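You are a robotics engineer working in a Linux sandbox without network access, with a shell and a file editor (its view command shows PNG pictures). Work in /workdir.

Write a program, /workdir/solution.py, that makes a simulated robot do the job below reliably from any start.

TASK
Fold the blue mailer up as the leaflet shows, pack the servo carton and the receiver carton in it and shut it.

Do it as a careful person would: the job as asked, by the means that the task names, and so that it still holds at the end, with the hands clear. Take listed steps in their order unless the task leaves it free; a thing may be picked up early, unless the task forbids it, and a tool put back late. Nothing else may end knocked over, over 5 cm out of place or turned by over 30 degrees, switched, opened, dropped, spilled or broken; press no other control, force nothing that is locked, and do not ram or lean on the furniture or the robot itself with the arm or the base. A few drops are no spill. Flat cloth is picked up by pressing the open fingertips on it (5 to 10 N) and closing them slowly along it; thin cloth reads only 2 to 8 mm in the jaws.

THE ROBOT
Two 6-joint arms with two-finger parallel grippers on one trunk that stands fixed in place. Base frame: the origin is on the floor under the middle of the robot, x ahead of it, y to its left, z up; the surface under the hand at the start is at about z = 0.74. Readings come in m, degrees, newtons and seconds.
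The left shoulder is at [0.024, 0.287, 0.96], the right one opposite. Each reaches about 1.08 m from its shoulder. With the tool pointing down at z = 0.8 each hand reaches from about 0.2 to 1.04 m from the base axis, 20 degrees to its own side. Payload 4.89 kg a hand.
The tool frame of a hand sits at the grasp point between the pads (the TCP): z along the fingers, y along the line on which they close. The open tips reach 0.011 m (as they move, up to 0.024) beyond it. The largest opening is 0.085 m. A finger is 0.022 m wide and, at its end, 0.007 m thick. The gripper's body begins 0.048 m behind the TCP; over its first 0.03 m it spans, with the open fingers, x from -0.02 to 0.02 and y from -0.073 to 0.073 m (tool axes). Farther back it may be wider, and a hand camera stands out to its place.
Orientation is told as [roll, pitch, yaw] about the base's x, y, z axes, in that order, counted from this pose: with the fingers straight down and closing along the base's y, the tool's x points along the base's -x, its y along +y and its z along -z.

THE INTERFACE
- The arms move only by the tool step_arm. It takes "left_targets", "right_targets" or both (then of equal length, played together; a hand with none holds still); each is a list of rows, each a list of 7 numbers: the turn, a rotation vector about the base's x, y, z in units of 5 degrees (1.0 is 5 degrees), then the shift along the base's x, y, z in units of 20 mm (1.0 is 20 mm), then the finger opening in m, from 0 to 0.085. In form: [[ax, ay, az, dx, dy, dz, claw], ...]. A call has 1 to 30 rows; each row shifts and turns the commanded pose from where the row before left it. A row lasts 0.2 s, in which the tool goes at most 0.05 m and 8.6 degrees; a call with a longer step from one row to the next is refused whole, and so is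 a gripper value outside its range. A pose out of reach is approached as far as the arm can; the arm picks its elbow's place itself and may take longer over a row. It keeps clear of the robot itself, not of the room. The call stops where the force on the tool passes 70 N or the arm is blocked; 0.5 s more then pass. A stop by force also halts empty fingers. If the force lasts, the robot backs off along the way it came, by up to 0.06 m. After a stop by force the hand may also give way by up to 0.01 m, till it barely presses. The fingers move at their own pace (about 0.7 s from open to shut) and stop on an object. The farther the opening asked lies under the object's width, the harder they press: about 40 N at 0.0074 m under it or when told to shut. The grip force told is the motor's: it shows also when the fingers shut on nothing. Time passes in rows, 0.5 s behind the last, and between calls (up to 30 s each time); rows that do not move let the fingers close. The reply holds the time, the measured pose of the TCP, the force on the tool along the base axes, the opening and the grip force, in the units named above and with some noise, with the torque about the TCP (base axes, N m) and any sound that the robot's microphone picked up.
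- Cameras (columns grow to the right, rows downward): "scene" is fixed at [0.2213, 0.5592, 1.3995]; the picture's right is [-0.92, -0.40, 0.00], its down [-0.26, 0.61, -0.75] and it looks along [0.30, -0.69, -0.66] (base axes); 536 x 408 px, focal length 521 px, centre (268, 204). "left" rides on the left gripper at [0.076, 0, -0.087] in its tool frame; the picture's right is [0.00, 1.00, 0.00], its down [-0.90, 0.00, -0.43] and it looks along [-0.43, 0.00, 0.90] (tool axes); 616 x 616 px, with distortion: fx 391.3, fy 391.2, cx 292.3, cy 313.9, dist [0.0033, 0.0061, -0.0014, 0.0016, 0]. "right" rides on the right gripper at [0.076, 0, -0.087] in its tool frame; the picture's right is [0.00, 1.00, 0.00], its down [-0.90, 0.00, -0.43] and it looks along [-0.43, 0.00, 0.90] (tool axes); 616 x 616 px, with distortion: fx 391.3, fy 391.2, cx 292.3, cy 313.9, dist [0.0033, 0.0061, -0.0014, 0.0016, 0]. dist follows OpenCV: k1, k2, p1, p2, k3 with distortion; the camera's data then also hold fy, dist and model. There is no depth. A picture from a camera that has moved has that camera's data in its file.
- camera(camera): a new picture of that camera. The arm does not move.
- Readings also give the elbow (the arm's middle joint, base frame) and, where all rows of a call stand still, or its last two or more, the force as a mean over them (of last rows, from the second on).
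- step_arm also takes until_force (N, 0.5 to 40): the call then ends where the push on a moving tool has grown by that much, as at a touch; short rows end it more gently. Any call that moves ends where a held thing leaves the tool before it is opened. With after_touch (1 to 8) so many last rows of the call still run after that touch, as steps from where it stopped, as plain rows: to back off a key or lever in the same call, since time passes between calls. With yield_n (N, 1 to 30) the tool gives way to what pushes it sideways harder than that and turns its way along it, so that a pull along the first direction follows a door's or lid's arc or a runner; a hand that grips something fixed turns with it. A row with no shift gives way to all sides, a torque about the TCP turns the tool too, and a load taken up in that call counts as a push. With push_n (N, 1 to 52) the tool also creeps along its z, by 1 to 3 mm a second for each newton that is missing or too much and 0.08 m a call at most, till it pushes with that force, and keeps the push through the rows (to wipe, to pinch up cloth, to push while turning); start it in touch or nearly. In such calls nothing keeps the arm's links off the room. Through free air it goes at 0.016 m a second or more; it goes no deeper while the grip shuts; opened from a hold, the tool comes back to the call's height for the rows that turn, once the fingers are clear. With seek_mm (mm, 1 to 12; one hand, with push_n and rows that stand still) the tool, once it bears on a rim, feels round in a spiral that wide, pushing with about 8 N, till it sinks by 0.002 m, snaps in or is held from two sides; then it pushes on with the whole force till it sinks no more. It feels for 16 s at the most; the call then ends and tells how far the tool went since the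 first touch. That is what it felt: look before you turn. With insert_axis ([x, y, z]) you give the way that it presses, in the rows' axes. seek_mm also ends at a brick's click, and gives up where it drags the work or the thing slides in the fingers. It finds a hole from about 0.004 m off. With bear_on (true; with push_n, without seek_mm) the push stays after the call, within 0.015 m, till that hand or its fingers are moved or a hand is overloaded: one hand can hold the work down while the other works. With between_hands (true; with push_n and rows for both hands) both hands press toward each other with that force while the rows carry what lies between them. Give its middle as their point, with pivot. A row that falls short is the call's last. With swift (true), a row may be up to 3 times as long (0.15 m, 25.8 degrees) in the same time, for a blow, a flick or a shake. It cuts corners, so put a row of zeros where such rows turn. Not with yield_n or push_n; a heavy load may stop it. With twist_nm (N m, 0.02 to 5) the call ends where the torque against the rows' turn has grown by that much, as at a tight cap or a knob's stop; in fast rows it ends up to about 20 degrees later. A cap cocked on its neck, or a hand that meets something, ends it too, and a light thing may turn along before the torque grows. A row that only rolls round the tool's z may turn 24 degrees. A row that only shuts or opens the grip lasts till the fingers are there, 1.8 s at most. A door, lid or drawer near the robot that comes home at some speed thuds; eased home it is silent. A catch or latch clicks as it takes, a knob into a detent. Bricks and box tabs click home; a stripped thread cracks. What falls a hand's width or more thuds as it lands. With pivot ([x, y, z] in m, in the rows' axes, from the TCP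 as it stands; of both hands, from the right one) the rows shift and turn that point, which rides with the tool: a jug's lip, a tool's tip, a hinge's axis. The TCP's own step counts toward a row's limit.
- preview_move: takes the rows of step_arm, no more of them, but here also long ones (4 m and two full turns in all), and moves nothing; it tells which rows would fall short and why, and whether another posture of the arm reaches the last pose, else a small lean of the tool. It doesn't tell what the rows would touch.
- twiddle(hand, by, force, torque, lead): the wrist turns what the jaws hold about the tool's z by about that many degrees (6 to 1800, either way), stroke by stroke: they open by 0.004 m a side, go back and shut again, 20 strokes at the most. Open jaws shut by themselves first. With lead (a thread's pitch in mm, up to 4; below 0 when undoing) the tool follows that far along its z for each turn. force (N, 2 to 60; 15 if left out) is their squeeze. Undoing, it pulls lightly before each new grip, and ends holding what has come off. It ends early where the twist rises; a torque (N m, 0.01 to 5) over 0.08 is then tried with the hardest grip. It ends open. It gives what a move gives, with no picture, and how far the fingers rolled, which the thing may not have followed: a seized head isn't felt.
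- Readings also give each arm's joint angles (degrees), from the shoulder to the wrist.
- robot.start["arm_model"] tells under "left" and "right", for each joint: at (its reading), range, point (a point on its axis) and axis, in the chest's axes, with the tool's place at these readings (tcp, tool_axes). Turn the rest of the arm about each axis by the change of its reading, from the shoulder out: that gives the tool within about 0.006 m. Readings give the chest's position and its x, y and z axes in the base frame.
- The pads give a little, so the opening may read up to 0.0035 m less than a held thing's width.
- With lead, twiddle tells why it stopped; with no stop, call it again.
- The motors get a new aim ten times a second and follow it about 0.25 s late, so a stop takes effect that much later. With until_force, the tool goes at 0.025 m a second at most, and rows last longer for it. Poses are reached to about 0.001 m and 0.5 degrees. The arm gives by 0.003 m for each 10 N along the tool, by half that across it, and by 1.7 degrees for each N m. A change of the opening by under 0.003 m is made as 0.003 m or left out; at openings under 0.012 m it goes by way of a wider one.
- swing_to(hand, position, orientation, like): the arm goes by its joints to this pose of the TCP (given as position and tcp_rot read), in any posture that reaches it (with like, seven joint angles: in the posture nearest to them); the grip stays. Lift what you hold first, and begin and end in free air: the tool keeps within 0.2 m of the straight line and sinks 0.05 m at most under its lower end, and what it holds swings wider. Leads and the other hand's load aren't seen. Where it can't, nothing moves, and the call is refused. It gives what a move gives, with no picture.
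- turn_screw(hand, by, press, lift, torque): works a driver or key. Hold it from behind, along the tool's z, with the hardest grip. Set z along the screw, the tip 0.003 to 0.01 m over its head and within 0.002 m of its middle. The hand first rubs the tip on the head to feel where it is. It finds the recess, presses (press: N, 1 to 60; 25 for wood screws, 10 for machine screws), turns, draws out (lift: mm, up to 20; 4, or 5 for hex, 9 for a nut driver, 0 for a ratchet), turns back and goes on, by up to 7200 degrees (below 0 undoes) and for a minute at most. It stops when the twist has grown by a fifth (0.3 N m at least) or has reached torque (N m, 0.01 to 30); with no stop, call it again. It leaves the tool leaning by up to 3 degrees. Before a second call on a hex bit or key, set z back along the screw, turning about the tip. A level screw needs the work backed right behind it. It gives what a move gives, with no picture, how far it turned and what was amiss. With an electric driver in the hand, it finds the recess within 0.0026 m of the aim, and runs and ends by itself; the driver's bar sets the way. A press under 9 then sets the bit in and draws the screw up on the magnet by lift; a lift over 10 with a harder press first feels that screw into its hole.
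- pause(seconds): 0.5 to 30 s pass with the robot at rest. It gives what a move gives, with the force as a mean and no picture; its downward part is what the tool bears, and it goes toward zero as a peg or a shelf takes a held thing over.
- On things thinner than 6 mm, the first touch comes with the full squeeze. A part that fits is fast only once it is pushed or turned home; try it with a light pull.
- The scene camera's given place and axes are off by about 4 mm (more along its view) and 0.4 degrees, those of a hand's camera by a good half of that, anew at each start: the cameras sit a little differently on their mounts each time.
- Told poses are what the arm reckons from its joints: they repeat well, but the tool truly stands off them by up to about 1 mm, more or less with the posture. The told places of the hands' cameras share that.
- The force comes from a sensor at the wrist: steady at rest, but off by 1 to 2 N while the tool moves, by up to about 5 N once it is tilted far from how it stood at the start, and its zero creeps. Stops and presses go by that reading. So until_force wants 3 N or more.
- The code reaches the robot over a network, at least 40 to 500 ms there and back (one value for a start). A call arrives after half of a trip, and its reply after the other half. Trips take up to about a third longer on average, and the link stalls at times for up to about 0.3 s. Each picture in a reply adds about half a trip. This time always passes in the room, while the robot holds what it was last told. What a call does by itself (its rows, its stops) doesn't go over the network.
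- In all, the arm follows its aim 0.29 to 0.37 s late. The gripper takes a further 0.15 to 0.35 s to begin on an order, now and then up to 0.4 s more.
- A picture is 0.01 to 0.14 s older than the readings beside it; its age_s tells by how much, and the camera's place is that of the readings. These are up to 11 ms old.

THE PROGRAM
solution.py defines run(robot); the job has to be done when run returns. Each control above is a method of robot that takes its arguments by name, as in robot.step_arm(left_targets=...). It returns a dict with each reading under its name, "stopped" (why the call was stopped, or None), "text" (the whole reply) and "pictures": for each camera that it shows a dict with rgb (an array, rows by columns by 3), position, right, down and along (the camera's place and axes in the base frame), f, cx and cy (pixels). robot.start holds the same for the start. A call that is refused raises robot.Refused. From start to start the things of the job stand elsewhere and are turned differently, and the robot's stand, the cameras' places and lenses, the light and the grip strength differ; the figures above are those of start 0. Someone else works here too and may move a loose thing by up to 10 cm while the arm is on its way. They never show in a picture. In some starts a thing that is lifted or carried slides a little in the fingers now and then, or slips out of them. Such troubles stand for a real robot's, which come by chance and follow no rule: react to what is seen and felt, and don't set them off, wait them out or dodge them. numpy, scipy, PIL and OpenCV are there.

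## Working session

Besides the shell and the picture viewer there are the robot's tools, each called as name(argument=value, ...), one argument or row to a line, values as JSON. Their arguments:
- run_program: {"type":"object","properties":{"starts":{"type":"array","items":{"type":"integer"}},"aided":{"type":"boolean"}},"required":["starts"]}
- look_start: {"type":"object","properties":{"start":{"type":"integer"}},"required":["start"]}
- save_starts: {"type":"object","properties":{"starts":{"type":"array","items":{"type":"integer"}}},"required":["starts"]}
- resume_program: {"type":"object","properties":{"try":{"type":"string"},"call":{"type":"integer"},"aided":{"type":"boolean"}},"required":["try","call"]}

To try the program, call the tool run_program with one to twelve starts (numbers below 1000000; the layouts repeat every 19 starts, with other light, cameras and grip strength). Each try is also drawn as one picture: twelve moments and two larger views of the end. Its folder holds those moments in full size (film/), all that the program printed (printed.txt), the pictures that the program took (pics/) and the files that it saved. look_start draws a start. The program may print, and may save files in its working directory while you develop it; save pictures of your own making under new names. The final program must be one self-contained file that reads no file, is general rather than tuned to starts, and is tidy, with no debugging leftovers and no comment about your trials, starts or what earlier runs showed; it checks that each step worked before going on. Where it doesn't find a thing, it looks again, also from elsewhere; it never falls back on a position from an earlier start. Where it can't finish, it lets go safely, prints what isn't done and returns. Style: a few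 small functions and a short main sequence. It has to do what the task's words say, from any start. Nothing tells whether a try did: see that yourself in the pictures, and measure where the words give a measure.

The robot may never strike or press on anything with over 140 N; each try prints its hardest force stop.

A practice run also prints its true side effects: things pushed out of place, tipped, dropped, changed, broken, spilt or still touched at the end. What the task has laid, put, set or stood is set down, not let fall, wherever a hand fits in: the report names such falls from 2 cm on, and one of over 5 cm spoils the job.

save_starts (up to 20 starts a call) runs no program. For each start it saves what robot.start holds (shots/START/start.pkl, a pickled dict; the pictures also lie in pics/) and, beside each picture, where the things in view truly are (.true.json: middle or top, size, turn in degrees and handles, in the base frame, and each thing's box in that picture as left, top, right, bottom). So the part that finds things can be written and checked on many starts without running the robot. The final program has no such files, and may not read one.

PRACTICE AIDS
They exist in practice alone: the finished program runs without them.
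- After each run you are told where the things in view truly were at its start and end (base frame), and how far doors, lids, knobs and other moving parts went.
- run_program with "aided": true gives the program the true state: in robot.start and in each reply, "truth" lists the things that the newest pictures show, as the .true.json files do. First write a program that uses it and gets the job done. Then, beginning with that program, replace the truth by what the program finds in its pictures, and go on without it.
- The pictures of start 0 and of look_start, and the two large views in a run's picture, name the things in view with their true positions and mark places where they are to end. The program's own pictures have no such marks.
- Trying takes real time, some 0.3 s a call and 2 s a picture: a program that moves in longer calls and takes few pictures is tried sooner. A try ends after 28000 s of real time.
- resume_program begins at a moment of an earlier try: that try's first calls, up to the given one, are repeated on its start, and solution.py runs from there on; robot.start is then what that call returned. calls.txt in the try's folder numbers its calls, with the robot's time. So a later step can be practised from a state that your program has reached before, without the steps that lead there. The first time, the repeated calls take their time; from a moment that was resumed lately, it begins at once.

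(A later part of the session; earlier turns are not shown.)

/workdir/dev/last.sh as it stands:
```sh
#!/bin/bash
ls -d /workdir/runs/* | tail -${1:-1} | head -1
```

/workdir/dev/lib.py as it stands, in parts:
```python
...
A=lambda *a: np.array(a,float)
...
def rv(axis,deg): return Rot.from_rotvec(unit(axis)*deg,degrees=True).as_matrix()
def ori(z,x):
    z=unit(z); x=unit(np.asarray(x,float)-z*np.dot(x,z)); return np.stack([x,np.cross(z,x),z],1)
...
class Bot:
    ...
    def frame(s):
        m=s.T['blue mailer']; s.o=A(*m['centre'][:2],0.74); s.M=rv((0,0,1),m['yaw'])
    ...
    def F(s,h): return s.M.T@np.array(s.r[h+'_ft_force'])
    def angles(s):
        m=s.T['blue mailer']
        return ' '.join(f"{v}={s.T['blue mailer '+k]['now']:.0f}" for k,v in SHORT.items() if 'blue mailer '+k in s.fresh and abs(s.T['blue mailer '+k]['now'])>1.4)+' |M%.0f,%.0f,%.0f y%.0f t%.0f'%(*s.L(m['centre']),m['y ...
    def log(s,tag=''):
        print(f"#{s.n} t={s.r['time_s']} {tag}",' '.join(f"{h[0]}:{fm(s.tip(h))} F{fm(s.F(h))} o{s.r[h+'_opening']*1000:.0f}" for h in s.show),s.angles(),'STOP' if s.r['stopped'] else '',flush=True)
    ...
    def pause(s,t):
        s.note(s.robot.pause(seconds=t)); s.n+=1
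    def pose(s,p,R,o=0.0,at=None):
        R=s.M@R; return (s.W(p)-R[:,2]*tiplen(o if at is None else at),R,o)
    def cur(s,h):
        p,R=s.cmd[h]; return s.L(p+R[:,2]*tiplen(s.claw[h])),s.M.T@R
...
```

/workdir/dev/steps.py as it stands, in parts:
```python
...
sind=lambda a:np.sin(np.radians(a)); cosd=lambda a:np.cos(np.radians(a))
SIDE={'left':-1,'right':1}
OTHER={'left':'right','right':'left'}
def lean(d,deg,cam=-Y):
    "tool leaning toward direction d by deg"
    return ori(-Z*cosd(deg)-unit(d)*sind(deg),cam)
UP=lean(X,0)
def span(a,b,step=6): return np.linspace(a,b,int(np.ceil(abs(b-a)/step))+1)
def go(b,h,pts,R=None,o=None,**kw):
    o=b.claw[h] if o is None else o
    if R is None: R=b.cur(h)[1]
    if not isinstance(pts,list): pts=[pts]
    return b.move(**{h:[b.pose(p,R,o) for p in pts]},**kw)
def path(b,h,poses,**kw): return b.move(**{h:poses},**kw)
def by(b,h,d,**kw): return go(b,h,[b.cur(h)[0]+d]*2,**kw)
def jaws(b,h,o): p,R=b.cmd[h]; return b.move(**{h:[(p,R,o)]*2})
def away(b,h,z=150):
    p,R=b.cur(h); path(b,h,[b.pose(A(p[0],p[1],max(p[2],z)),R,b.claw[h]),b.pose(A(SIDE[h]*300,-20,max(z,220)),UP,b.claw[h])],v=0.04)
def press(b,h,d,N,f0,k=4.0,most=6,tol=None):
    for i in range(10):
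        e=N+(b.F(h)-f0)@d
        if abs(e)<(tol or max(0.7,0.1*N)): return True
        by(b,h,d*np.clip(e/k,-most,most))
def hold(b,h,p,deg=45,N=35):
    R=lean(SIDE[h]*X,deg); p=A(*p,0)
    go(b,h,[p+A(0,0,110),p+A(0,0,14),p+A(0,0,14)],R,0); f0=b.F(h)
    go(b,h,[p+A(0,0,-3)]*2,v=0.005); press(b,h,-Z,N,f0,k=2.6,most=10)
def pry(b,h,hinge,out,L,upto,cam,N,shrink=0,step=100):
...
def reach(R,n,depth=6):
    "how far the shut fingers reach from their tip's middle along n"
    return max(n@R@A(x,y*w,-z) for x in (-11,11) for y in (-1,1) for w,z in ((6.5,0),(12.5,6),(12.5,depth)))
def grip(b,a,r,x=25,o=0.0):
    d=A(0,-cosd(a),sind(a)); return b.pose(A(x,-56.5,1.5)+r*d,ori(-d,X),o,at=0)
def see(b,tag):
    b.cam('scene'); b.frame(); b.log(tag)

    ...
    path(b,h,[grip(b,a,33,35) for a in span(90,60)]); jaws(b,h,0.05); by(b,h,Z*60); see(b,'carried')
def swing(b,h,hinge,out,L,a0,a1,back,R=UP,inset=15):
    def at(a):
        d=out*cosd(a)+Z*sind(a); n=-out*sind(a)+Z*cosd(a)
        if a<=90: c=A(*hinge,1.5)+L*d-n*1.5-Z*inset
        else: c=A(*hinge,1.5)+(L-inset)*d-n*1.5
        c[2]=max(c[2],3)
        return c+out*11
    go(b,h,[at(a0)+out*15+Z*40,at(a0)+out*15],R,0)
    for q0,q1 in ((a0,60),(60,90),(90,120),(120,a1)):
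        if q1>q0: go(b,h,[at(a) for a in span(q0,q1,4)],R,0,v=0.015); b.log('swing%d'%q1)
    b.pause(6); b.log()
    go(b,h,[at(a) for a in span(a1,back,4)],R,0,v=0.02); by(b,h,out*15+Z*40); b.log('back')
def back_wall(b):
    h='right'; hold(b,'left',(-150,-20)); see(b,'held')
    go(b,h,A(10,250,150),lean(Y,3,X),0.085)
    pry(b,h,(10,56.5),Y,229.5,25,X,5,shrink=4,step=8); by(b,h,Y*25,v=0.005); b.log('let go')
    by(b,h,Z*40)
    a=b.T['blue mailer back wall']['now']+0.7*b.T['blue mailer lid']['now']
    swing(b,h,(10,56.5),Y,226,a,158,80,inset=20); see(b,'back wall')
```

run_program(
  starts=[1],
  aided=true,
)

```text
start 1: the program ran to its end; ended at 128 s after 61 calls; force stops 0; side effects: spares box left side is still touched; spares box left roll is still touched; picture: runs/025_start1/film.png
truly, at the start (base frame, m): blue mailer middle [0.58, -0.047, 0.741], turned -93.0 degrees; servo carton middle [0.626, 0.366, 0.749], turned -173.0 degrees; blue mailer inside top [0.584, -0.047, 0.743], turned -93.0 degrees; receiver carton middle [0.716, -0.247, 0.748], turned 23.0 degrees; blue mailer right inner wall middle [0.568, -0.245, 0.741], turned to 0.0 degrees (shut 90.0, open 0.0); blue mailer right wall top middle [0.57, -0.211, 0.741], turned to 0.0 degrees (shut 90.0, open 0.0); blue mailer right outer wall middle [0.572, -0.176, 0.741], turned to -0.0 degrees (shut 90.0, open 0.0); blue mailer right back ear middle [0.66, -0.172, 0.741], turned to 0.0 degrees (shut 90.0, open 0.0); blue mailer right front ear middle [0.487, -0.161, 0.741], turned to -0.0 degrees (shut 90.0, open 0.0); blue mailer left inner wall middle [0.592, 0.152, 0.741], turned to 0.0 degrees (shut 90.0, open 0.0); blue mailer right lid wing middle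 [0.748, -0.167, 0.741], turned to 0.0 degrees (shut 90.0, open 0.0); blue mailer left wall top middle [0.59, 0.118, 0.741], turned to 0.0 degrees (shut 90.0, open 0.0); blue mailer back wall middle [0.668, -0.052, 0.741], turned to -0.0 degrees (shut 90.0, open 0.0); blue mailer left outer wall middle [0.588, 0.083, 0.741], turned to -0.0 degrees (shut 90.0, open 0.0); blue mailer front wall middle [0.493, -0.041, 0.741], turned to 0.0 degrees (shut 90.0, open 0.0); blue mailer left front ear middle [0.501, 0.078, 0.741], turned to -0.0 degrees (shut 90.0, open 0.0)
truly, at the end (base frame, m): blue mailer middle [0.491, 0.02, 0.742], turned -90.0 degrees; servo carton middle [0.626, 0.366, 0.749], turned -173.0 degrees; blue mailer inside top [0.495, 0.02, 0.743], turned -90.0 degrees; receiver carton middle [0.716, -0.247, 0.748], turned 23.0 degrees; blue mailer left wall top middle [0.491, 0.185, 0.741], turned to 1.4 degrees (shut 90.0, open 0.0); blue mailer left inner wall middle [0.492, 0.22, 0.742], turned to -0.0 degrees (shut 90.0, open 0.0); blue mailer left outer wall middle [0.491, 0.15, 0.741], turned to -0.2 degrees (shut 90.0, open 0.0); blue mailer left front ear middle [0.415, 0.141, 0.764], turned to 0.0 degrees (shut 90.0, open 0.0); blue mailer left back ear middle [0.578, 0.14, 0.742], turned to 0.7 degrees (shut 90.0, open 0.0); blue mailer front wall middle [0.414, 0.021, 0.765], turned to 48.9 degrees (shut 90.0, open 0.0); blue mailer back wall middle [0.579, 0.02, 0.742], turned to -0.1 degrees (shut 90.0, open 0.0); blue mailer left lid wing middle [0.666, 0.13, 0.742], turned to 0.4 degrees (shut 90.0, open 0.0); blue mailer lid middle [0.665, 0.02, 0.742], turned to 0.3 degrees (shut 90.0, open 0.0); blue mailer right lid wing middle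 [0.665, -0.091, 0.742], turned to 0.2 degrees (shut 90.0, open 0.0); blue mailer right back ear middle [0.577, -0.1, 0.742], turned to 0.2 degrees (shut 90.0, open 0.0); blue mailer right front ear middle [0.414, -0.099, 0.764], turned to 0.0 degrees (shut 90.0, open 0.0)
truly, parts that move: blue mailer right inner wall turns from 90 (shut) to 0 (open) degrees: 0 at the start, -0.1 to 0 on the way, -0.1 at the end; blue mailer right wall top turns from 90 (shut) to 0 (open) degrees: 0 at the start, 0 to 0 on the way, -0 at the end; blue mailer right outer wall turns from 90 (shut) to 0 (open) degrees: -0 at the start, -0 to 0.2 on the way, 0.1 at the end; blue mailer right back ear turns from 90 (shut) to 0 (open) degrees: 0 at the start, 0 to 0.2 on the way, 0.2 at the end; blue mailer right front ear turns from 90 (shut) to 0 (open) degrees: -0 at the start, -0 to -0 on the way, 0 at the end; blue mailer left inner wall turns from 90 (shut) to 0 (open) degrees: 0 at the start, 0 to 0 on the way, -0 at the end; blue mailer right lid wing turns from 90 (shut) to 0 (open) degrees: 0 at the start, 0 to 0.2 on the way, 0.2 at the end; blue mailer left wall top turns from 90 (shut) to 0 (open) degrees: 0 at the start, 0 to 1.5 on the way, 1.4 at the end
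```

```bash
cd /workdir; d=$(sh dev/last.sh); echo $d; cat $d/log.txt
```

```text
/workdir/runs/025_start1
#5 t=9.1 held r:(299.8,-20.7,220.2) F(-0.1,0.1,0.1) o85  |M0,0,1 y-93 t0 
#14 t=27.2 pry25 r:(35.9,-68.6,25.8) F(2.1,-10.5,-0.7) o86 F=22 |M-0,3,1 y-93 t0 
#23 t=44.9 pry60 r:(34.7,-39.9,54.7) F(0.5,-2.9,-2.3) o85 F=64 |M-0,3,1 y-93 t0 
#28 t=53.3 grasped r:(35.2,-57.5,34.2) F(-0.1,-0.1,1.2) o3 F=88 |M0,0,3 y-93 t1 
#33 t=62.4 carried r:(34.7,-75.8,92.7) F(1.0,0.8,-0.3) o50 F=49 |M0,0,2 y-90 t0 
#37 t=69.0 held r:(34.9,-76.0,93.0) F(1.1,0.7,0.1) o50 F=49 |M0,0,2 y-90 t0 
#47 t=86.7 pry6 r:(10.3,240.6,26.0) F(1.0,5.4,-0.2) o85 F=49 B=3 lid=4 |M0,0,2 y-90 t0 
#48 t=88.5 pry12 r:(10.0,236.2,50.5) F(1.2,5.0,-0.1) o85 F=49 B=6 lid=7 tuck=3 |M-0,-1,2 y-90 t0 
#49 t=90.3 pry18 r:(10.3,228.5,74.8) F(1.9,6.1,0.8) o86 F=49 B=9 lid=11 tuck=5 |M-0,-1,2 y-90 t0 
#50 t=92.2 pry25 r:(10.1,218.0,97.7) F(2.3,5.7,1.1) o86 F=49 B=12 lid=16 tuck=7 |M-0,-1,2 y-90 t0 
#51 t=94.4 let go r:(9.0,240.9,96.4) F(0.4,-0.3,-0.4) o85 F=49 Ltop=2 |M-0,-1,2 y-90 t0 
#54 t=106.5 swing60 r:(9.5,182.4,176.9) F(0.2,0.2,-0.1) o0 F=49 Ltop=2 |M-0,-1,2 y-90 t0 
#55 t=109.2 swing90 r:(9.0,69.5,208.1) F(0.1,0.6,-0.1) o0 F=49 Ltop=2 |M-0,-1,2 y-90 t0 
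#56 t=111.8 swing120 r:(9.6,-33.4,180.7) F(0.3,0.2,-0.2) o0 F=49 Ltop=2 |M-0,-1,2 y-90 t0 
#57 t=114.9 swing158 r:(9.0,-122.5,80.4) F(0.4,0.4,0.7) o0 F=49 Ltop=2 |M0,0,2 y-90 t0 
#58 t=121.6  r:(9.0,-122.2,80.5) F(0.4,0.4,0.5) o0 F=49 Ltop=2 |M0,0,2 y-90 t0 
#60 t=128.1 back r:(9.3,124.3,244.3) F(0.1,-0.2,-0.2) o0 F=49 |M0,0,2 y-90 t0 
#61 t=128.1 back wall r:(9.3,124.3,244.3) F(0.1,-0.2,-0.2) o0 F=49 |M0,0,2 y-90 t0 
```

```bash
cd /workdir; python - <<'E'
s=open('/workdir/dev/steps.py').read()
s=s.replace("hold(b,'left',(-150,-20))","hold(b,'left',(-140,-20))").replace("pry(b,h,(10,56.5),Y,229.5,25,X,5,shrink=4,step=8)","pry(b,h,(10,56.5),Y,229.5,50,X,5,shrink=2.5,step=10)").replace("by(b,h,Y*25,v=0.005); b.log('let go')\n    by(b,h,Z*40)","by(b,h,Y*25,v=0.005); b.log('let go')\n    by(b,h,Z*10)")
open('/workdir/dev/steps.py','w').write(s)
E
cat > solution.py <<'E'
import sys; sys.path.insert(0,'/workdir/dev')
from steps import *
def run(robot):
    b=Bot(robot); b.verbose=False; b.show=('right',); see(b,'start')
    back_wall(b)
E
```

```text
(no output)
```

resume_program(
  try="025_start1",
  call=33,
  aided=true,
)

```text
start 1: the program ran to its end; ended at 126 s after 27 calls; force stops 0; side effects: spares box left side is still touched; picture: runs/026_start1/film.png
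truly, at the start (base frame, m): blue mailer middle [0.58, -0.047, 0.741], turned -93.0 degrees; servo carton middle [0.626, 0.366, 0.749], turned -173.0 degrees; blue mailer inside top [0.584, -0.047, 0.743], turned -93.0 degrees; receiver carton middle [0.716, -0.247, 0.748], turned 23.0 degrees; blue mailer right inner wall middle [0.568, -0.245, 0.741], turned to 0.0 degrees (shut 90.0, open 0.0); blue mailer right wall top middle [0.57, -0.211, 0.741], turned to 0.0 degrees (shut 90.0, open 0.0); blue mailer right outer wall middle [0.572, -0.176, 0.741], turned to -0.0 degrees (shut 90.0, open 0.0); blue mailer right back ear middle [0.66, -0.172, 0.741], turned to 0.0 degrees (shut 90.0, open 0.0); blue mailer right front ear middle [0.487, -0.161, 0.741], turned to -0.0 degrees (shut 90.0, open 0.0); blue mailer left inner wall middle [0.592, 0.152, 0.741], turned to 0.0 degrees (shut 90.0, open 0.0); blue mailer right lid wing middle [0.748, -0.167, 0.741], turned to 0.0 degrees (shut 90.0, open 0.0); blue mailer left wall top middle [0.59, 0.118, 0.741], turned to 0.0 degrees (shut 90.0, open 0.0); blue mailer back wall middle [0.668, -0.052, 0.741], turned to -0.0 degrees (shut 90.0, open 0.0); blue mailer left outer wall middle [0.588, 0.083, 0.741], turned to -0.0 degrees (shut 90.0, open 0.0); blue mailer front wall middle [0.493, -0.041, 0.741], turned to 0.0 degrees (shut 90.0, open 0.0); blue mailer left front ear middle [0.501, 0.078, 0.741], turned to -0.0 degrees (shut 90.0, open 0.0)
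truly, at the end (base frame, m): blue mailer middle [0.489, 0.02, 0.742], turned -91.0 degrees; servo carton middle [0.626, 0.366, 0.749], turned -173.0 degrees; blue mailer inside top [0.493, 0.02, 0.743], turned -91.0 degrees; receiver carton middle [0.716, -0.247, 0.748], turned 23.0 degrees; blue mailer left wall top middle [0.492, 0.185, 0.741], turned to 2.1 degrees (shut 90.0, open 0.0); blue mailer left outer wall middle [0.491, 0.15, 0.741], turned to -0.2 degrees (shut 90.0, open 0.0); blue mailer left inner wall middle [0.492, 0.219, 0.743], turned to -0.0 degrees (shut 90.0, open 0.0); blue mailer left front ear middle [0.415, 0.142, 0.764], turned to 0.0 degrees (shut 90.0, open 0.0); blue mailer left back ear middle [0.578, 0.139, 0.742], turned to 0.1 degrees (shut 90.0, open 0.0); blue mailer front wall middle [0.412, 0.022, 0.765], turned to 49.0 degrees (shut 90.0, open 0.0); blue mailer back wall middle [0.577, 0.019, 0.742], turned to -0.1 degrees (shut 90.0, open 0.0); blue mailer left lid wing middle [0.664, 0.127, 0.754], turned to -0.0 degrees (shut 90.0, open 0.0); blue mailer lid middle [0.662, 0.017, 0.754], turned to 13.0 degrees (shut 90.0, open 0.0); blue mailer tuck flap middle [0.742, 0.016, 0.772], turned to 0.4 degrees (shut 90.0, open 0.0); blue mailer right lid wing middle [0.66, -0.093, 0.754], turned to 0.1 degrees (shut 90.0, open 0.0); blue mailer right front ear middle [0.41, -0.098, 0.764], turned to 0.0 degrees (shut 90.0, open 0.0)
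truly, parts that move: blue mailer right inner wall turns from 90 (shut) to 0 (open) degrees: 0 at the start, 0 to 0 on the way, 0 at the end; blue mailer right wall top turns from 90 (shut) to 0 (open) degrees: 0 at the start, 0 to 0 on the way, 0 at the end; blue mailer right outer wall turns from 90 (shut) to 0 (open) degrees: -0 at the start, -0 to 0.2 on the way, -0 at the end; blue mailer right back ear turns from 90 (shut) to 0 (open) degrees: 0 at the start, 0 to 0.2 on the way, 0.2 at the end; blue mailer right front ear turns from 90 (shut) to 0 (open) degrees: -0 at the start, -0 to -0 on the way, 0 at the end; blue mailer left inner wall turns from 90 (shut) to 0 (open) degrees: 0 at the start, 0 to 0 on the way, -0 at the end; blue mailer right lid wing turns from 90 (shut) to 0 (open) degrees: 0 at the start, 0 to 0.2 on the way, 0.1 at the end; blue mailer left wall top turns from 90 (shut) to 0 (open) degrees: 0 at the start, 0 to 2.1 on the way, 2.1 at the end
```

```bash
cd /workdir; d=$(sh dev/last.sh); echo $d; cat $d/log.txt
```

```text
/workdir/runs/026_start1
#1 t=62.6 start r:(34.6,-75.8,92.7) F(1.0,0.9,-0.4) o50 F=49 |M0,0,2 y-90 t0 
#4 t=68.0 held r:(34.7,-76.2,92.8) F(0.9,1.1,-0.2) o50 F=49 |M0,0,2 y-90 t0 
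#14 t=86.1 pry10 r:(10.5,238.7,40.6) F(1.2,4.8,0.1) o85 F=49 B=5 lid=6 tuck=2 Ltop=2 |M0,0,2 y-90 t0 
#15 t=88.1 pry20 r:(10.6,227.4,78.3) F(1.6,5.3,0.0) o85 F=49 B=10 lid=11 tuck=4 Ltop=2 |M-0,-1,2 y-90 t0 
#16 t=90.2 pry30 r:(9.2,207.8,114.2) F(0.3,-0.4,-0.2) o85 F=49 Ltop=2 |M-0,-1,2 y-90 t0 
#17 t=92.4 let go r:(9.0,233.4,114.5) F(0.2,-0.4,0.0) o85 F=49 Ltop=2 |M-0,-1,2 y-90 t0 
#20 t=104.3 swing60 r:(9.0,181.6,176.4) F(0.3,0.3,0.1) o0 F=49 lid=13 Ltop=2 |M-0,-2,2 y-91 t0 
#21 t=106.9 swing90 r:(9.7,68.7,207.9) F(0.4,0.2,0.0) o0 F=49 lid=13 Ltop=2 |M-0,-2,2 y-91 t0 
#22 t=109.6 swing120 r:(9.6,-34.7,180.4) F(0.4,0.1,0.0) o0 F=49 lid=13 Ltop=2 |M-0,-2,2 y-91 t0 
#23 t=112.6 swing158 r:(9.0,-123.7,79.8) F(0.2,-0.0,0.3) o0 F=49 Ltop=2 |M-0,-2,2 y-91 t0 
#24 t=119.3  r:(9.0,-123.4,80.0) F(0.3,-0.0,0.5) o0 F=49 Ltop=2 |M-0,-2,2 y-91 t0 
#26 t=125.8 back r:(10.0,123.0,243.9) F(-0.1,-0.2,-0.2) o0 F=49 lid=13 Ltop=2 |M-0,-2,2 y-91 t0 
#27 t=125.8 back wall r:(7.8,125.2,243.9) F(-0.1,-0.2,-0.2) o0 F=49 lid=13 Ltop=2 |M0,0,2 y-91 t0 
```

```bash
cd /workdir; python - <<'E'
s=open('/workdir/dev/steps.py').read()
s=s[:s.index('def swing(')]
s=s.replace('''def hold(b,h,p,deg=45,N=35):
    R=lean(SIDE[h]*X,deg); p=A(*p,0)''','''def hold(b,h,p,deg=45,N=35,cam=-Y):
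    R=lean(SIDE[h]*X,deg,cam); p=A(*p,0)''')
s+='''
def hold_base(b,h): hold(b,h,(SIDE[h]*20,-12),30,cam=SIDE[h]*X)
def meet(b,h,c,out,R,o,N):
    go(b,h,[c+Z*30,c+Z*8,c+Z*8],R,o); f0=b.F(h)
    go(b,h,[c+Z*1.2]*2,v=0.004); press(b,h,-Z,2.5,f0,k=5,most=1,tol=1.3)
    by(b,h,-out*4,v=0.003); press(b,h,-out,N,f0,k=3.0,most=3)
    return b.cur(h)[0],f0
def arc(p,out,L,a,shrink,drop=0):
    r=L-shrink*min(1,a/25)**2
    return p+out*(r*cosd(a)-L)+Z*(r*sind(a)-drop*min(1,a/60))
def follow(b,h,f,angles,tag,**kw):
    for a0,a1 in zip(angles,angles[1:]):
        go(b,h,[f(a) for a in span(a0,a1,2.5)[1:]]+[f(a1)],v=0.012,**kw); b.log(tag+'%d'%a1)
def back_wall(b):
    h='right'; hold(b,'left',(-140,-20)); see(b,'held')
    R=lean(Y,3,X); go(b,h,A(10,250,150),R,0.085)
    p,f0=meet(b,h,A(10,286+4-42.5,0),Y,R,0.085,6)
    follow(b,h,lambda a:arc(p,Y,229.5,a,12),(0,8,16,25),'pry'); b.pause(2)
    by(b,h,Y*15,v=0.005); go(b,h,A(10,300,130),UP,0); b.log('let go')
    go(b,h,A(10,302,60))
    p,f0=meet(b,h,A(10,286+4+11,0),Y,UP,0,5); b.log('met')
    f=lambda a:arc(p,Y,229.5,a,12,20)
    follow(b,h,f,(0,12,25,45,70,105),'swing')
    for r,a in ((130,138),(95,150)):
        go(b,h,A(10,56.5+r*cosd(a)+11,1.5+r*sind(a)+2),v=0.012); b.log('down')
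    b.pause(6); go(b,h,[f(a) for a in span(105,70)],v=0.02); by(b,h,Z*70); see(b,'back wall')
def front_wall(b):
    h='right'
    def f(a):
        d=A(0,-cosd(a),sind(a)); n=A(0,sind(a),cosd(a))
        c=A(-25,-56.5,1.5)-1.5*n+(62.5*d-Z*14 if a<90 else 48.5*d)
        return c-Y*11
    go(b,h,[A(0,-60,290),A(-25,-130,130),f(40)],UP,0)
    follow(b,h,f,(40,90,120,150),'front'); b.pause(6); go(b,h,[f(a) for a in span(150,60)],v=0.012); by(b,h,Z*80); see(b,'front wall')
def ear(b,h,sy,over=155):
    s=SIDE[h]
    def f(a):
        d=A(s*cosd(a),-sy*sind(a),0); n=A(-s*sind(a),-sy*cosd(a),0)
        tilt=np.interp(a,(0,155),(10,-20 if sy>0 else 0))*sy
        R=ori(-(s*X*sind(50)+Z*cosd(50)+Y*np.tan(np.radians(tilt))),-Y)
        c=A(s*95,sy*56.5,np.interp(a,(90,155),(20,14)))+34*d
        return b.pose(c-n*(1.5+reach(R,n)),R,0)
    p,R,o=f(-25); path(b,h,[(p+A(0,0,0.1)+b.M@X*s*0.08,R,0),(p+b.M@X*s*0.04,R,0),(p,R,0)])
    for a0,a1 in ((-25,45),(45,100),(100,over)): path(b,h,[f(a) for a in span(a0,a1,8)]+[f(a1)],v=0.012); b.log('ear%d'%a1)
    b.pause(6); path(b,h,[f(a) for a in span(over,65,8)],v=0.012); by(b,h,s*X*50+Z*60); b.log('ear done')
def ears(b,h):
    o=OTHER[h]; away(b,o); away(b,h); hold_base(b,o); see(b,'held')
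    ear(b,h,1); ear(b,h,-1); see(b,'ears')
'''
open('/workdir/dev/steps.py','w').write(s)
E
cat > solution.py <<'E'
import sys; sys.path.insert(0,'/workdir/dev')
from steps import *
def run(robot):
    b=Bot(robot); b.verbose=False; b.show=('right',); see(b,'start')
    back_wall(b); front_wall(b); ears(b,'right')
E
```

```text
(no output)
```

resume_program(
  try="025_start1",
  call=33,
  aided=true,
)

```text
start 1: the program ran to its end; ended at 239 s after 73 calls; force stops 0; side effects: spares box is still touched; picture: runs/027_start1/film.png
truly, at the start (base frame, m): blue mailer middle [0.58, -0.047, 0.741], turned -93.0 degrees; servo carton middle [0.626, 0.366, 0.749], turned -173.0 degrees; blue mailer inside top [0.584, -0.047, 0.743], turned -93.0 degrees; receiver carton middle [0.716, -0.247, 0.748], turned 23.0 degrees; blue mailer right inner wall middle [0.568, -0.245, 0.741], turned to 0.0 degrees (shut 90.0, open 0.0); blue mailer right wall top middle [0.57, -0.211, 0.741], turned to 0.0 degrees (shut 90.0, open 0.0); blue mailer right outer wall middle [0.572, -0.176, 0.741], turned to -0.0 degrees (shut 90.0, open 0.0); blue mailer right back ear middle [0.66, -0.172, 0.741], turned to 0.0 degrees (shut 90.0, open 0.0); blue mailer right front ear middle [0.487, -0.161, 0.741], turned to -0.0 degrees (shut 90.0, open 0.0); blue mailer left inner wall middle [0.592, 0.152, 0.741], turned to 0.0 degrees (shut 90.0, open 0.0); blue mailer right lid wing middle [0.748, -0.167, 0.741], turned to 0.0 degrees (shut 90.0, open 0.0); blue mailer left wall top middle [0.59, 0.118, 0.741], turned to 0.0 degrees (shut 90.0, open 0.0); blue mailer back wall middle [0.668, -0.052, 0.741], turned to -0.0 degrees (shut 90.0, open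 0.0); blue mailer left outer wall middle [0.588, 0.083, 0.741], turned to -0.0 degrees (shut 90.0, open 0.0); blue mailer front wall middle [0.493, -0.041, 0.741], turned to 0.0 degrees (shut 90.0, open 0.0); blue mailer left front ear middle [0.501, 0.078, 0.741], turned to -0.0 degrees (shut 90.0, open 0.0)
truly, at the end (base frame, m): blue mailer middle [0.492, 0.025, 0.741], turned -88.0 degrees; servo carton middle [0.626, 0.366, 0.749], turned -173.0 degrees; blue mailer inside top [0.496, 0.025, 0.743], turned -88.0 degrees; receiver carton middle [0.716, -0.247, 0.748], turned 23.0 degrees; blue mailer front wall middle [0.429, 0.023, 0.772], turned to 78.6 degrees (shut 90.0, open 0.0); blue mailer left outer wall middle [0.487, 0.155, 0.742], turned to 0.7 degrees (shut 90.0, open 0.0); blue mailer back wall middle [0.577, 0.028, 0.753], turned to 22.0 degrees (shut 90.0, open 0.0); blue mailer left front ear middle [0.422, 0.142, 0.77], turned to -6.4 degrees (shut 90.0, open 0.0); blue mailer right inner wall middle [0.499, -0.174, 0.742], turned to -0.0 degrees (shut 90.0, open 0.0); blue mailer right wall top middle [0.498, -0.14, 0.742], turned to 0.0 degrees (shut 90.0, open 0.0); blue mailer right front ear middle [0.457, -0.071, 0.776], turned to 90.1 degrees (shut 90.0, open 0.0); blue mailer right outer wall middle [0.496, -0.105, 0.742], turned to 0.1 degrees (shut 90.0, open 0.0); blue mailer left back ear middle [0.571, 0.148, 0.753], turned to 0.1 degrees (shut 90.0, open 0.0); blue mailer lid middle [0.598, 0.029, 0.819], turned to 76.8 degrees (shut 90.0, open 0.0); blue mailer left wall top middle [0.485, 0.19, 0.742], turned to 0.8 degrees (shut 90.0, open 0.0); blue mailer left lid wing middle [0.594, 0.139, 0.82], turned to 0.0 degrees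 (shut 90.0, open 0.0)
truly, parts that move: blue mailer right inner wall turns from 90 (shut) to 0 (open) degrees: 0 at the start, 0 to 0 on the way, -0 at the end; blue mailer right wall top turns from 90 (shut) to 0 (open) degrees: 0 at the start, 0 to 0.1 on the way, 0 at the end; blue mailer right outer wall turns from 90 (shut) to 0 (open) degrees: -0 at the start, -0 to 0.1 on the way, 0.1 at the end; blue mailer right back ear turns from 90 (shut) to 0 (open) degrees: 0 at the start, -1.6 to 0.2 on the way, -1.5 at the end; blue mailer right front ear turns from 90 (shut) to 0 (open) degrees: -0 at the start, -18.4 to 152.7 on the way, 90.1 at the end; blue mailer left inner wall turns from 90 (shut) to 0 (open) degrees: 0 at the start, 0 to 0 on the way, -0 at the end; blue mailer right lid wing turns from 90 (shut) to 0 (open) degrees: 0 at the start, 0 to 0.2 on the way, 0.2 at the end; blue mailer left wall top turns from 90 (shut) to 0 (open) degrees: 0 at the start, 0 to 1.6 on the way, 0.8 at the end
```

```bash
cd /workdir; d=$(sh dev/last.sh); echo $d; cat $d/log.txt
```

```text
/workdir/runs/027_start1
#1 t=62.6 start r:(34.6,-75.8,92.7) F(1.0,0.9,-0.4) o50 F=49 |M0,0,2 y-90 t0 
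#4 t=68.0 held r:(34.7,-76.2,92.8) F(0.9,1.1,-0.2) o50 F=49 |M0,0,2 y-90 t0 
#12 t=83.3 pry8 r:(10.1,239.9,32.7) F(2.6,5.0,-0.2) o85 F=49 B=4 lid=5 Ltop=2 |M0,0,2 y-90 t0 
#13 t=85.2 pry16 r:(11.0,231.3,64.6) F(2.6,9.1,1.7) o86 F=49 B=6 lid=11 tuck=6 Ltop=2 |M-0,-1,2 y-90 t0 
#14 t=87.0 pry25 r:(11.3,212.5,94.6) F(4.5,8.6,3.3) o86 F=49 lid=30 tuck=10 Ltop=2 |M-0,-1,2 y-90 t0 
#17 t=95.0 let go r:(9.2,300.4,130.2) F(0.3,-0.4,-0.2) o0 F=49 lid=9 Ltop=2 |M-0,-1,2 y-90 t0 
#34 t=117.0 met r:(9.8,293.2,-0.7) F(1.1,5.0,1.1) o0 F=49 lid=9 Ltop=2 |M-0,-1,2 y-91 t0 
#35 t=119.1 swing12 r:(8.8,283.4,41.9) F(0.5,1.1,-0.3) o0 F=49 B=4 lid=18 Ltop=2 |M-0,-1,2 y-91 t0 
#36 t=121.3 swing25 r:(9.7,260.6,83.5) F(0.7,5.2,1.8) o0 F=49 B=5 lid=31 tuck=5 Ltop=2 |M-0,-2,2 y-91 t0 
#37 t=124.0 swing45 r:(9.4,215.9,137.4) F(0.3,1.8,-0.8) o0 F=49 B=16 lid=40 tuck=4 Ltop=2 |M-0,-2,2 y-91 t0 
#38 t=127.0 swing70 r:(9.5,135.9,182.5) F(0.6,1.4,-0.7) o0 F=49 B=30 lid=53 tuck=4 Ltop=2 |M-0,-2,2 y-91 t0 
#39 t=130.8 swing105 r:(9.2,5.5,188.5) F(0.8,1.2,0.4) o0 F=49 B=64 lid=59 tuck=4 Ltop=2 |M-0,-2,2 y-91 t0 
#40 t=133.4 down r:(9.4,-28.9,91.4) F(0.7,0.7,1.0) o0 F=49 B=56 lid=108 tuck=3 Ltop=2 |M-0,-2,2 y-91 t0 
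#41 t=135.1 down r:(9.3,-14.5,51.7) F(0.2,-1.0,1.8) o0 F=49 B=45 lid=133 tuck=2 Ltop=2 |M-0,-2,2 y-91 t0 
#45 t=148.0 back wall r:(7.3,139.1,253.1) F(0.0,-0.1,0.1) o0 F=49 B=30 lid=80 tuck=2 Ltop=2 |M0,0,2 y-91 t0 
#47 t=157.7 front90 r:(-26.4,-69.2,50.4) F(0.5,-3.0,0.0) o0 F=90 B=30 lid=80 tuck=2 Ltop=2 |M0,0,2 y-91 t0 
#48 t=161.1 front120 r:(-26.7,-44.7,45.0) F(2.3,-3.7,2.0) o0 F=119 B=30 lid=80 tuck=2 Ltop=2 |M-0,1,2 y-91 t0 
#49 t=164.6 front150 r:(-27.1,-28.1,31.9) F(2.0,-9.5,11.1) o0 F=142 B=30 lid=80 tuck=2 Lfe=-11 Ltop=2 Rfe=-10 |M-1,1,1 y-91 t0 
#53 t=176.9 front wall r:(-28.1,-101.4,121.4) F(-0.0,-0.2,-0.8) o0 F=85 B=30 lid=80 tuck=2 Lfe=-6 Ltop=2 Rfe=-6 |M0,0,2 y-90 t0 
#58 t=189.8 held r:(297.2,-19.9,221.1) F(-0.1,-0.1,-0.2) o0 F=84 B=30 lid=80 Lfe=-6 Rfe=-6 |M0,0,1 y-90 t0 
#60 t=197.7 ear45 r:(126.2,41.6,22.1) F(-0.2,2.0,-2.4) o0 F=84 B=22 lid=77 Lfe=-6 Rfe=-6 Rbe=-2 |M-5,0,1 y-88 t0 
#61 t=200.5 ear100 r:(94.0,22.2,21.2) F(0.4,1.7,-1.6) o0 F=84 B=22 lid=77 Lfe=-6 Rfe=-6 Rbe=-2 |M-5,0,1 y-88 t0 
#62 t=203.1 ear155 r:(67.4,32.3,15.4) F(0.4,2.0,-1.8) o0 F=84 B=22 lid=77 Lfe=-6 Rfe=-6 Rbe=-2 |M-5,0,1 y-88 t0 
#65 t=215.8 ear done r:(166.4,31.0,81.2) F(-0.3,1.7,-2.1) o0 F=84 B=22 lid=77 Lfe=-6 Rfe=-6 Rbe=-2 |M-4,0,1 y-88 t0 
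#67 t=221.9 ear45 r:(125.1,-40.5,21.3) F(0.4,-0.0,-2.5) o0 F=86 B=22 lid=77 Lfe=-6 Rfe=38 Rbe=-2 |M-4,0,1 y-88 t0 
#68 t=224.6 ear100 r:(95.0,-21.0,20.6) F(2.3,1.2,-1.6) o0 F=86 B=22 lid=77 Lfe=-6 Rfe=93 Rbe=-2 |M-4,0,1 y-88 t0 
#69 t=227.2 ear155 r:(67.7,-29.9,15.2) F(1.0,2.3,-1.7) o0 F=82 B=22 lid=77 Lfe=-6 Rfe=153 Rbe=-2 |M-4,0,1 y-88 t0 
#72 t=238.9 ear done r:(165.4,-29.9,81.8) F(-0.5,1.7,-2.2) o0 F=79 B=22 lid=77 Lfe=-6 Rfe=90 |M-4,1,1 y-88 t0 
#73 t=238.9 ears r:(168.2,-36.8,81.8) F(-0.4,1.7,-2.2) o0 F=79 B=22 lid=77 Lfe=-6 Rfe=90 |M0,0,1 y-88 t0 
```

```bash
cd /workdir; cat >> dev/steps.py <<'E'
def press_at(b,h,p,R,N=35):
    p=A(*p,0); go(b,h,[p+A(0,0,110),p+A(0,0,14),p+A(0,0,14)],R,0); f0=b.F(h)
    go(b,h,[p+A(0,0,-3)]*2,v=0.005); press(b,h,-Z,N,f0,k=2.6,most=10)
def carry(b,goal,yaw):
    h='right'; p,R=b.cmd[h]; Q=rv(Z,yaw-b.T['blue mailer']['yaw'])
    path(b,h,[(A(*goal,0.74)+Q@(p-b.o),Q@R,0)],v=0.015); b.frame()
def tip_up(b):
    h='right'; press_at(b,'left',(-55,95),lean(A(-0.8,0.6,0),45,A(-0.6,-0.8,0)*-1 if 0 else A(0.6,0.8,0)*-1)); see(b,'held')
    def f(a,lean_):
        c=A(35,56.5-113*cosd(a),1.5+113*sind(a)); d=A(0,sind(lean_),cosd(lean_))
        return b.pose(c+33*d,ori(-d,X),0)
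    g=lambda a:f(a,max(0,a-60))
    for a0,a1 in ((0,30),(30,60),(60,88)): path(b,h,[g(a) for a in span(a0,a1,4)]+[g(a1)],v=0.012); b.log('tip%d'%a1)
    b.pause(5); path(b,h,[g(a) for a in span(88,50,4)],v=0.012)
    by(b,'left',A(-20,15,25)); go(b,'left',A(-300,120,150)); away(b,'left'); b.log('off')
    path(b,h,[g(a) for a in span(50,0,4)],v=0.012); see(b,'down')
    p,R=b.cmd[h]; path(b,h,[(p+A(0.07,0,0),R,0)],v=0.015); b.frame()
    path(b,h,[grip(b,a,33,35) for a in span(90,60)]); jaws(b,h,0.05); by(b,h,Z*60); see(b,'free')
def back_wall(b):
    h='right'; hold(b,'left',(-140,-20)); see(b,'held')
    def f(a):
        d=A(0,cosd(a),sind(a)); inset=np.interp(a,(40,90,165),(32,23,18)); L=228
        return A(10,56.5,1.5)+(L*d-Z*inset if a<90 else (L-inset)*d)+Y*11+1.5*A(0,sind(a),-cosd(a))
    go(b,h,[A(150,-50,290),A(150,260,240),f(40)+A(0,15,50),f(40)],UP,0)
    follow(b,h,f,(40,65,90,120,140,153),'back'); b.pause(6); b.log()
    go(b,h,[f(a) for a in span(153,72,4)],v=0.02); by(b,h,Z*70); see(b,'back wall')
E
sed -i 's/follow(b,h,f,(40,90,120,150),.front.); b.pause(6); go(b,h,\[f(a) for a in span(150,60)\]/follow(b,h,f,(40,120,145),"front"); b.pause(6); go(b,h,[f(a) for a in span(145,60)]/' dev/steps.py
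sed -i 's/lean(A(-0.8,0.6,0),45,A(-0.6,-0.8,0)\*-1 if 0 else A(0.6,0.8,0)\*-1)/lean(A(-0.8,0.6,0),45,A(0.8,-0.6,0))/' dev/steps.py
cat > solution.py <<'E'
import sys; sys.path.insert(0,'/workdir/dev')
from steps import *
def run(robot):
    b=Bot(robot); b.verbose=False; b.show=('right',); see(b,'start')
    tip_up(b); back_wall(b); front_wall(b); ears(b,'right')
E
sed -n 27,33p runs/025_start1/calls.txt
```

```text
27 53.3 s step_arm
28 53.5 s camera
29 56.2 s step_arm
30 58.2 s step_arm
31 61.0 s step_arm
32 62.4 s step_arm
33 62.6 s camera
```

resume_program(
  try="025_start1",
  call=29,
  aided=true,
)

```text
start 1: the program ran to its end; ended at 238 s after 64 calls; force stops 0; side effects: spares box is still touched; picture: runs/028_start1/film.png
truly, at the start (base frame, m): blue mailer middle [0.58, -0.047, 0.741], turned -93.0 degrees; servo carton middle [0.626, 0.366, 0.749], turned -173.0 degrees; blue mailer inside top [0.584, -0.047, 0.743], turned -93.0 degrees; receiver carton middle [0.716, -0.247, 0.748], turned 23.0 degrees; blue mailer right inner wall middle [0.568, -0.245, 0.741], turned to 0.0 degrees (shut 90.0, open 0.0); blue mailer right wall top middle [0.57, -0.211, 0.741], turned to 0.0 degrees (shut 90.0, open 0.0); blue mailer right outer wall middle [0.572, -0.176, 0.741], turned to -0.0 degrees (shut 90.0, open 0.0); blue mailer right back ear middle [0.66, -0.172, 0.741], turned to 0.0 degrees (shut 90.0, open 0.0); blue mailer right front ear middle [0.487, -0.161, 0.741], turned to -0.0 degrees (shut 90.0, open 0.0); blue mailer left inner wall middle [0.592, 0.152, 0.741], turned to 0.0 degrees (shut 90.0, open 0.0); blue mailer right lid wing middle [0.748, -0.167, 0.741], turned to 0.0 degrees (shut 90.0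, open 0.0); blue mailer left wall top middle [0.59, 0.118, 0.741], turned to 0.0 degrees (shut 90.0, open 0.0); blue mailer back wall middle [0.668, -0.052, 0.741], turned to -0.0 degrees (shut 90.0, open 0.0); blue mailer left outer wall middle [0.588, 0.083, 0.741], turned to -0.0 degrees (shut 90.0, open 0.0); blue mailer front wall middle [0.493, -0.041, 0.741], turned to 0.0 degrees (shut 90.0, open 0.0); blue mailer left front ear middle [0.501, 0.078, 0.741], turned to -0.0 degrees (shut 90.0, open 0.0)
truly, at the end (base frame, m): blue mailer middle [0.56, 0.022, 0.741], turned -89.0 degrees; servo carton middle [0.626, 0.366, 0.749], turned -173.0 degrees; blue mailer inside top [0.564, 0.022, 0.743], turned -89.0 degrees; blue mailer front wall middle [0.497, 0.021, 0.772], turned to 77.7 degrees (shut 90.0, open 0.0); blue mailer back wall middle [0.624, 0.023, 0.772], turned to 75.9 degrees (shut 90.0, open 0.0); blue mailer left front ear middle [0.495, 0.141, 0.771], turned to -1.0 degrees (shut 90.0, open 0.0); blue mailer left outer wall middle [0.558, 0.152, 0.742], turned to 0.0 degrees (shut 90.0, open 0.0); blue mailer right inner wall middle [0.564, -0.177, 0.742], turned to -0.0 degrees (shut 90.0, open 0.0); blue mailer right wall top middle [0.563, -0.143, 0.742], turned to 0.0 degrees (shut 90.0, open 0.0); blue mailer right front ear middle [0.523, -0.075, 0.776], turned to 86.9 degrees (shut 90.0, open 0.0); blue mailer left back ear middle [0.622, 0.143, 0.771], turned to -1.1 degrees (shut 90.0, open 0.0); blue mailer right outer wall middle [0.563, -0.108, 0.741], turned to 0.0 degrees (shut 90.0, open 0.0); blue mailer lid middle [0.638, 0.023, 0.857], turned to 8.0 degrees (shut 90.0, open 0.0); blue mailer right back ear middle [0.602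, -0.074, 0.777], turned to 85.1 degrees (shut 90.0, open 0.0); blue mailer left wall top middle [0.557, 0.187, 0.742], turned to 1.2 degrees (shut 90.0, open 0.0); blue mailer right lid wing middle [0.64, -0.087, 0.858], turned to 0.1 degrees (shut 90.0, open 0.0)
truly, parts that move: blue mailer right inner wall turns from 90 (shut) to 0 (open) degrees: 0 at the start, 0 to 0 on the way, -0 at the end; blue mailer right wall top turns from 90 (shut) to 0 (open) degrees: 0 at the start, 0 to 0 on the way, 0 at the end; blue mailer right outer wall turns from 90 (shut) to 0 (open) degrees: -0 at the start, -0 to 0.2 on the way, 0 at the end; blue mailer right back ear turns from 90 (shut) to 0 (open) degrees: 0 at the start, -1.2 to 144.6 on the way, 85.1 at the end; blue mailer right front ear turns from 90 (shut) to 0 (open) degrees: -0 at the start, -9.7 to 148.1 on the way, 86.9 at the end; blue mailer left inner wall turns from 90 (shut) to 0 (open) degrees: 0 at the start, 0 to 0 on the way, 0 at the end; blue mailer right lid wing turns from 90 (shut) to 0 (open) degrees: 0 at the start, 0 to 0.1 on the way, 0.1 at the end; blue mailer left wall top turns from 90 (shut) to 0 (open) degrees: 0 at the start, 0 to 1.8 on the way, 1.2 at the end
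```

```bash
cd /workdir; d=$(sh dev/last.sh); echo $d; cat $d/log.txt
```

```text
/workdir/runs/028_start1
#1 t=56.2 start r:(35.2,-57.7,34.1) F(0.5,0.8,0.6) o3 F=88 |M0,0,3 y-90 t1 
#5 t=63.6 held r:(35.2,-57.9,34.5) F(-0.7,1.9,0.9) o3 F=88 |M0,0,3 y-90 t1 
#6 t=66.7 tip30 r:(35.3,-41.6,89.7) F(0.3,2.0,-3.9) o3 F=59 B=30 |M0,7,31 y-90 t30 
#7 t=69.5 tip60 r:(35.3,-0.4,131.4) F(1.2,1.9,-8.3) o3 F=30 B=59 |M0,28,52 y-90 t60 
#8 t=72.2 tip88 r:(35.8,67.2,142.8) F(2.0,-2.5,-7.8) o3 F=31 B=86 lid=2 |M1,55,59 y-89 t87 
#13 t=88.2 off r:(34.7,-16.7,122.1) F(0.1,0.4,-0.3) o3 F=40 B=48 |M-1,19,48 y-90 t50 
#15 t=91.8 down r:(35.6,-57.0,35.0) F(0.1,-0.4,1.8) o3 F=89 B=41 |M0,0,3 y-90 t1 
#20 t=100.3 free r:(35.5,-74.7,92.9) F(0.6,0.7,0.0) o50 F=50 B=41 |M0,0,1 y-89 t0 
#24 t=106.9 held r:(34.6,-75.2,93.1) F(0.4,0.6,-0.1) o50 F=50 B=41 Ltop=2 |M0,0,2 y-89 t0 
#27 t=119.6 back65 r:(10.0,164.9,181.0) F(0.4,0.3,0.0) o0 F=50 B=63 lid=3 Ltop=2 |M0,0,2 y-89 t0 
#28 t=122.6 back90 r:(10.2,69.3,206.9) F(0.5,0.8,-0.1) o0 F=50 B=86 lid=6 Ltop=2 |M0,0,2 y-89 t0 
#29 t=126.1 back120 r:(10.0,-34.7,181.8) F(-0.2,0.8,0.6) o0 F=50 B=115 lid=7 Ltop=2 |M0,0,2 y-89 t0 
#30 t=128.7 back140 r:(9.9,-91.1,137.2) F(-0.4,0.7,0.9) o0 F=50 B=134 lid=7 Ltop=2 |M0,0,2 y-89 t0 
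#31 t=131.0 back153 r:(10.4,-118.1,98.5) F(0.1,1.0,1.1) o0 F=50 B=138 lid=20 tuck=3 Lbe=-5 Ltop=2 |M0,0,2 y-89 t0 
#32 t=137.7  r:(10.4,-118.1,98.6) F(-0.3,0.9,0.9) o0 F=50 B=138 lid=19 tuck=3 Lbe=-6 Ltop=2 |M0,0,2 y-89 t0 
#35 t=144.6 back wall r:(10.5,139.6,262.1) F(0.3,-0.2,-0.7) o0 F=50 B=81 lid=8 tuck=2 Ltop=2 |M0,0,2 y-89 t0 
#38 t=157.3 front120 r:(-23.7,-44.4,44.9) F(1.0,-3.4,1.1) o0 F=119 B=81 lid=8 tuck=2 Ltop=2 |M-1,0,2 y-89 t0 
#39 t=160.3 front145 r:(-23.8,-29.6,33.5) F(1.1,-7.3,6.5) o0 F=140 B=81 lid=8 Lfe=-7 Ltop=2 Rfe=-6 |M-1,1,2 y-89 t0 
#43 t=172.7 front wall r:(-22.3,-100.2,121.4) F(0.2,-0.2,-0.4) o0 F=83 B=81 lid=8 tuck=2 Ltop=2 |M0,0,2 y-89 t0 
#49 t=187.7 held r:(301.4,-20.5,221.5) F(-0.1,-0.3,-0.2) o0 F=83 B=80 lid=8 |M0,0,1 y-89 t0 
#51 t=196.4 ear45 r:(128.6,40.9,20.2) F(0.7,2.3,-1.2) o0 F=83 B=90 lid=8 Rbe=42 |M0,0,1 y-89 t0 
#52 t=199.0 ear100 r:(96.8,21.9,20.4) F(0.7,2.1,-1.9) o0 F=83 B=88 lid=8 Rbe=94 |M0,1,1 y-89 t0 
#53 t=201.7 ear155 r:(70.5,31.6,15.2) F(1.5,1.6,-1.1) o0 F=83 B=79 lid=8 Rbe=145 |M0,1,1 y-89 t0 
#56 t=213.4 ear done r:(169.7,30.1,80.8) F(-0.6,1.4,-2.3) o0 F=82 B=76 lid=8 Rbe=85 |M0,1,1 y-89 t0 
#58 t=220.4 ear45 r:(128.9,-41.4,21.9) F(1.1,0.5,-1.5) o0 F=82 B=76 lid=8 Rfe=43 Rbe=85 |M0,1,1 y-89 t0 
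#59 t=223.0 ear100 r:(99.5,-21.7,20.3) F(1.3,0.6,-1.8) o0 F=82 B=76 lid=8 Rfe=90 Rbe=85 |M0,1,1 y-89 t0 
#60 t=225.7 ear155 r:(72.2,-30.3,15.5) F(0.6,2.2,-1.7) o0 F=79 B=76 lid=8 Rfe=148 Rbe=85 |M0,1,1 y-89 t0 
#63 t=237.4 ear done r:(170.0,-29.7,81.8) F(-0.2,1.4,-2.1) o0 F=78 B=76 lid=8 Rfe=87 Rbe=85 |M0,1,1 y-89 t0 
#64 t=237.4 ears r:(170.0,-30.7,81.8) F(-0.2,1.4,-2.1) o0 F=78 B=76 lid=8 Rfe=87 Rbe=85 |M0,0,1 y-89 t0 
```

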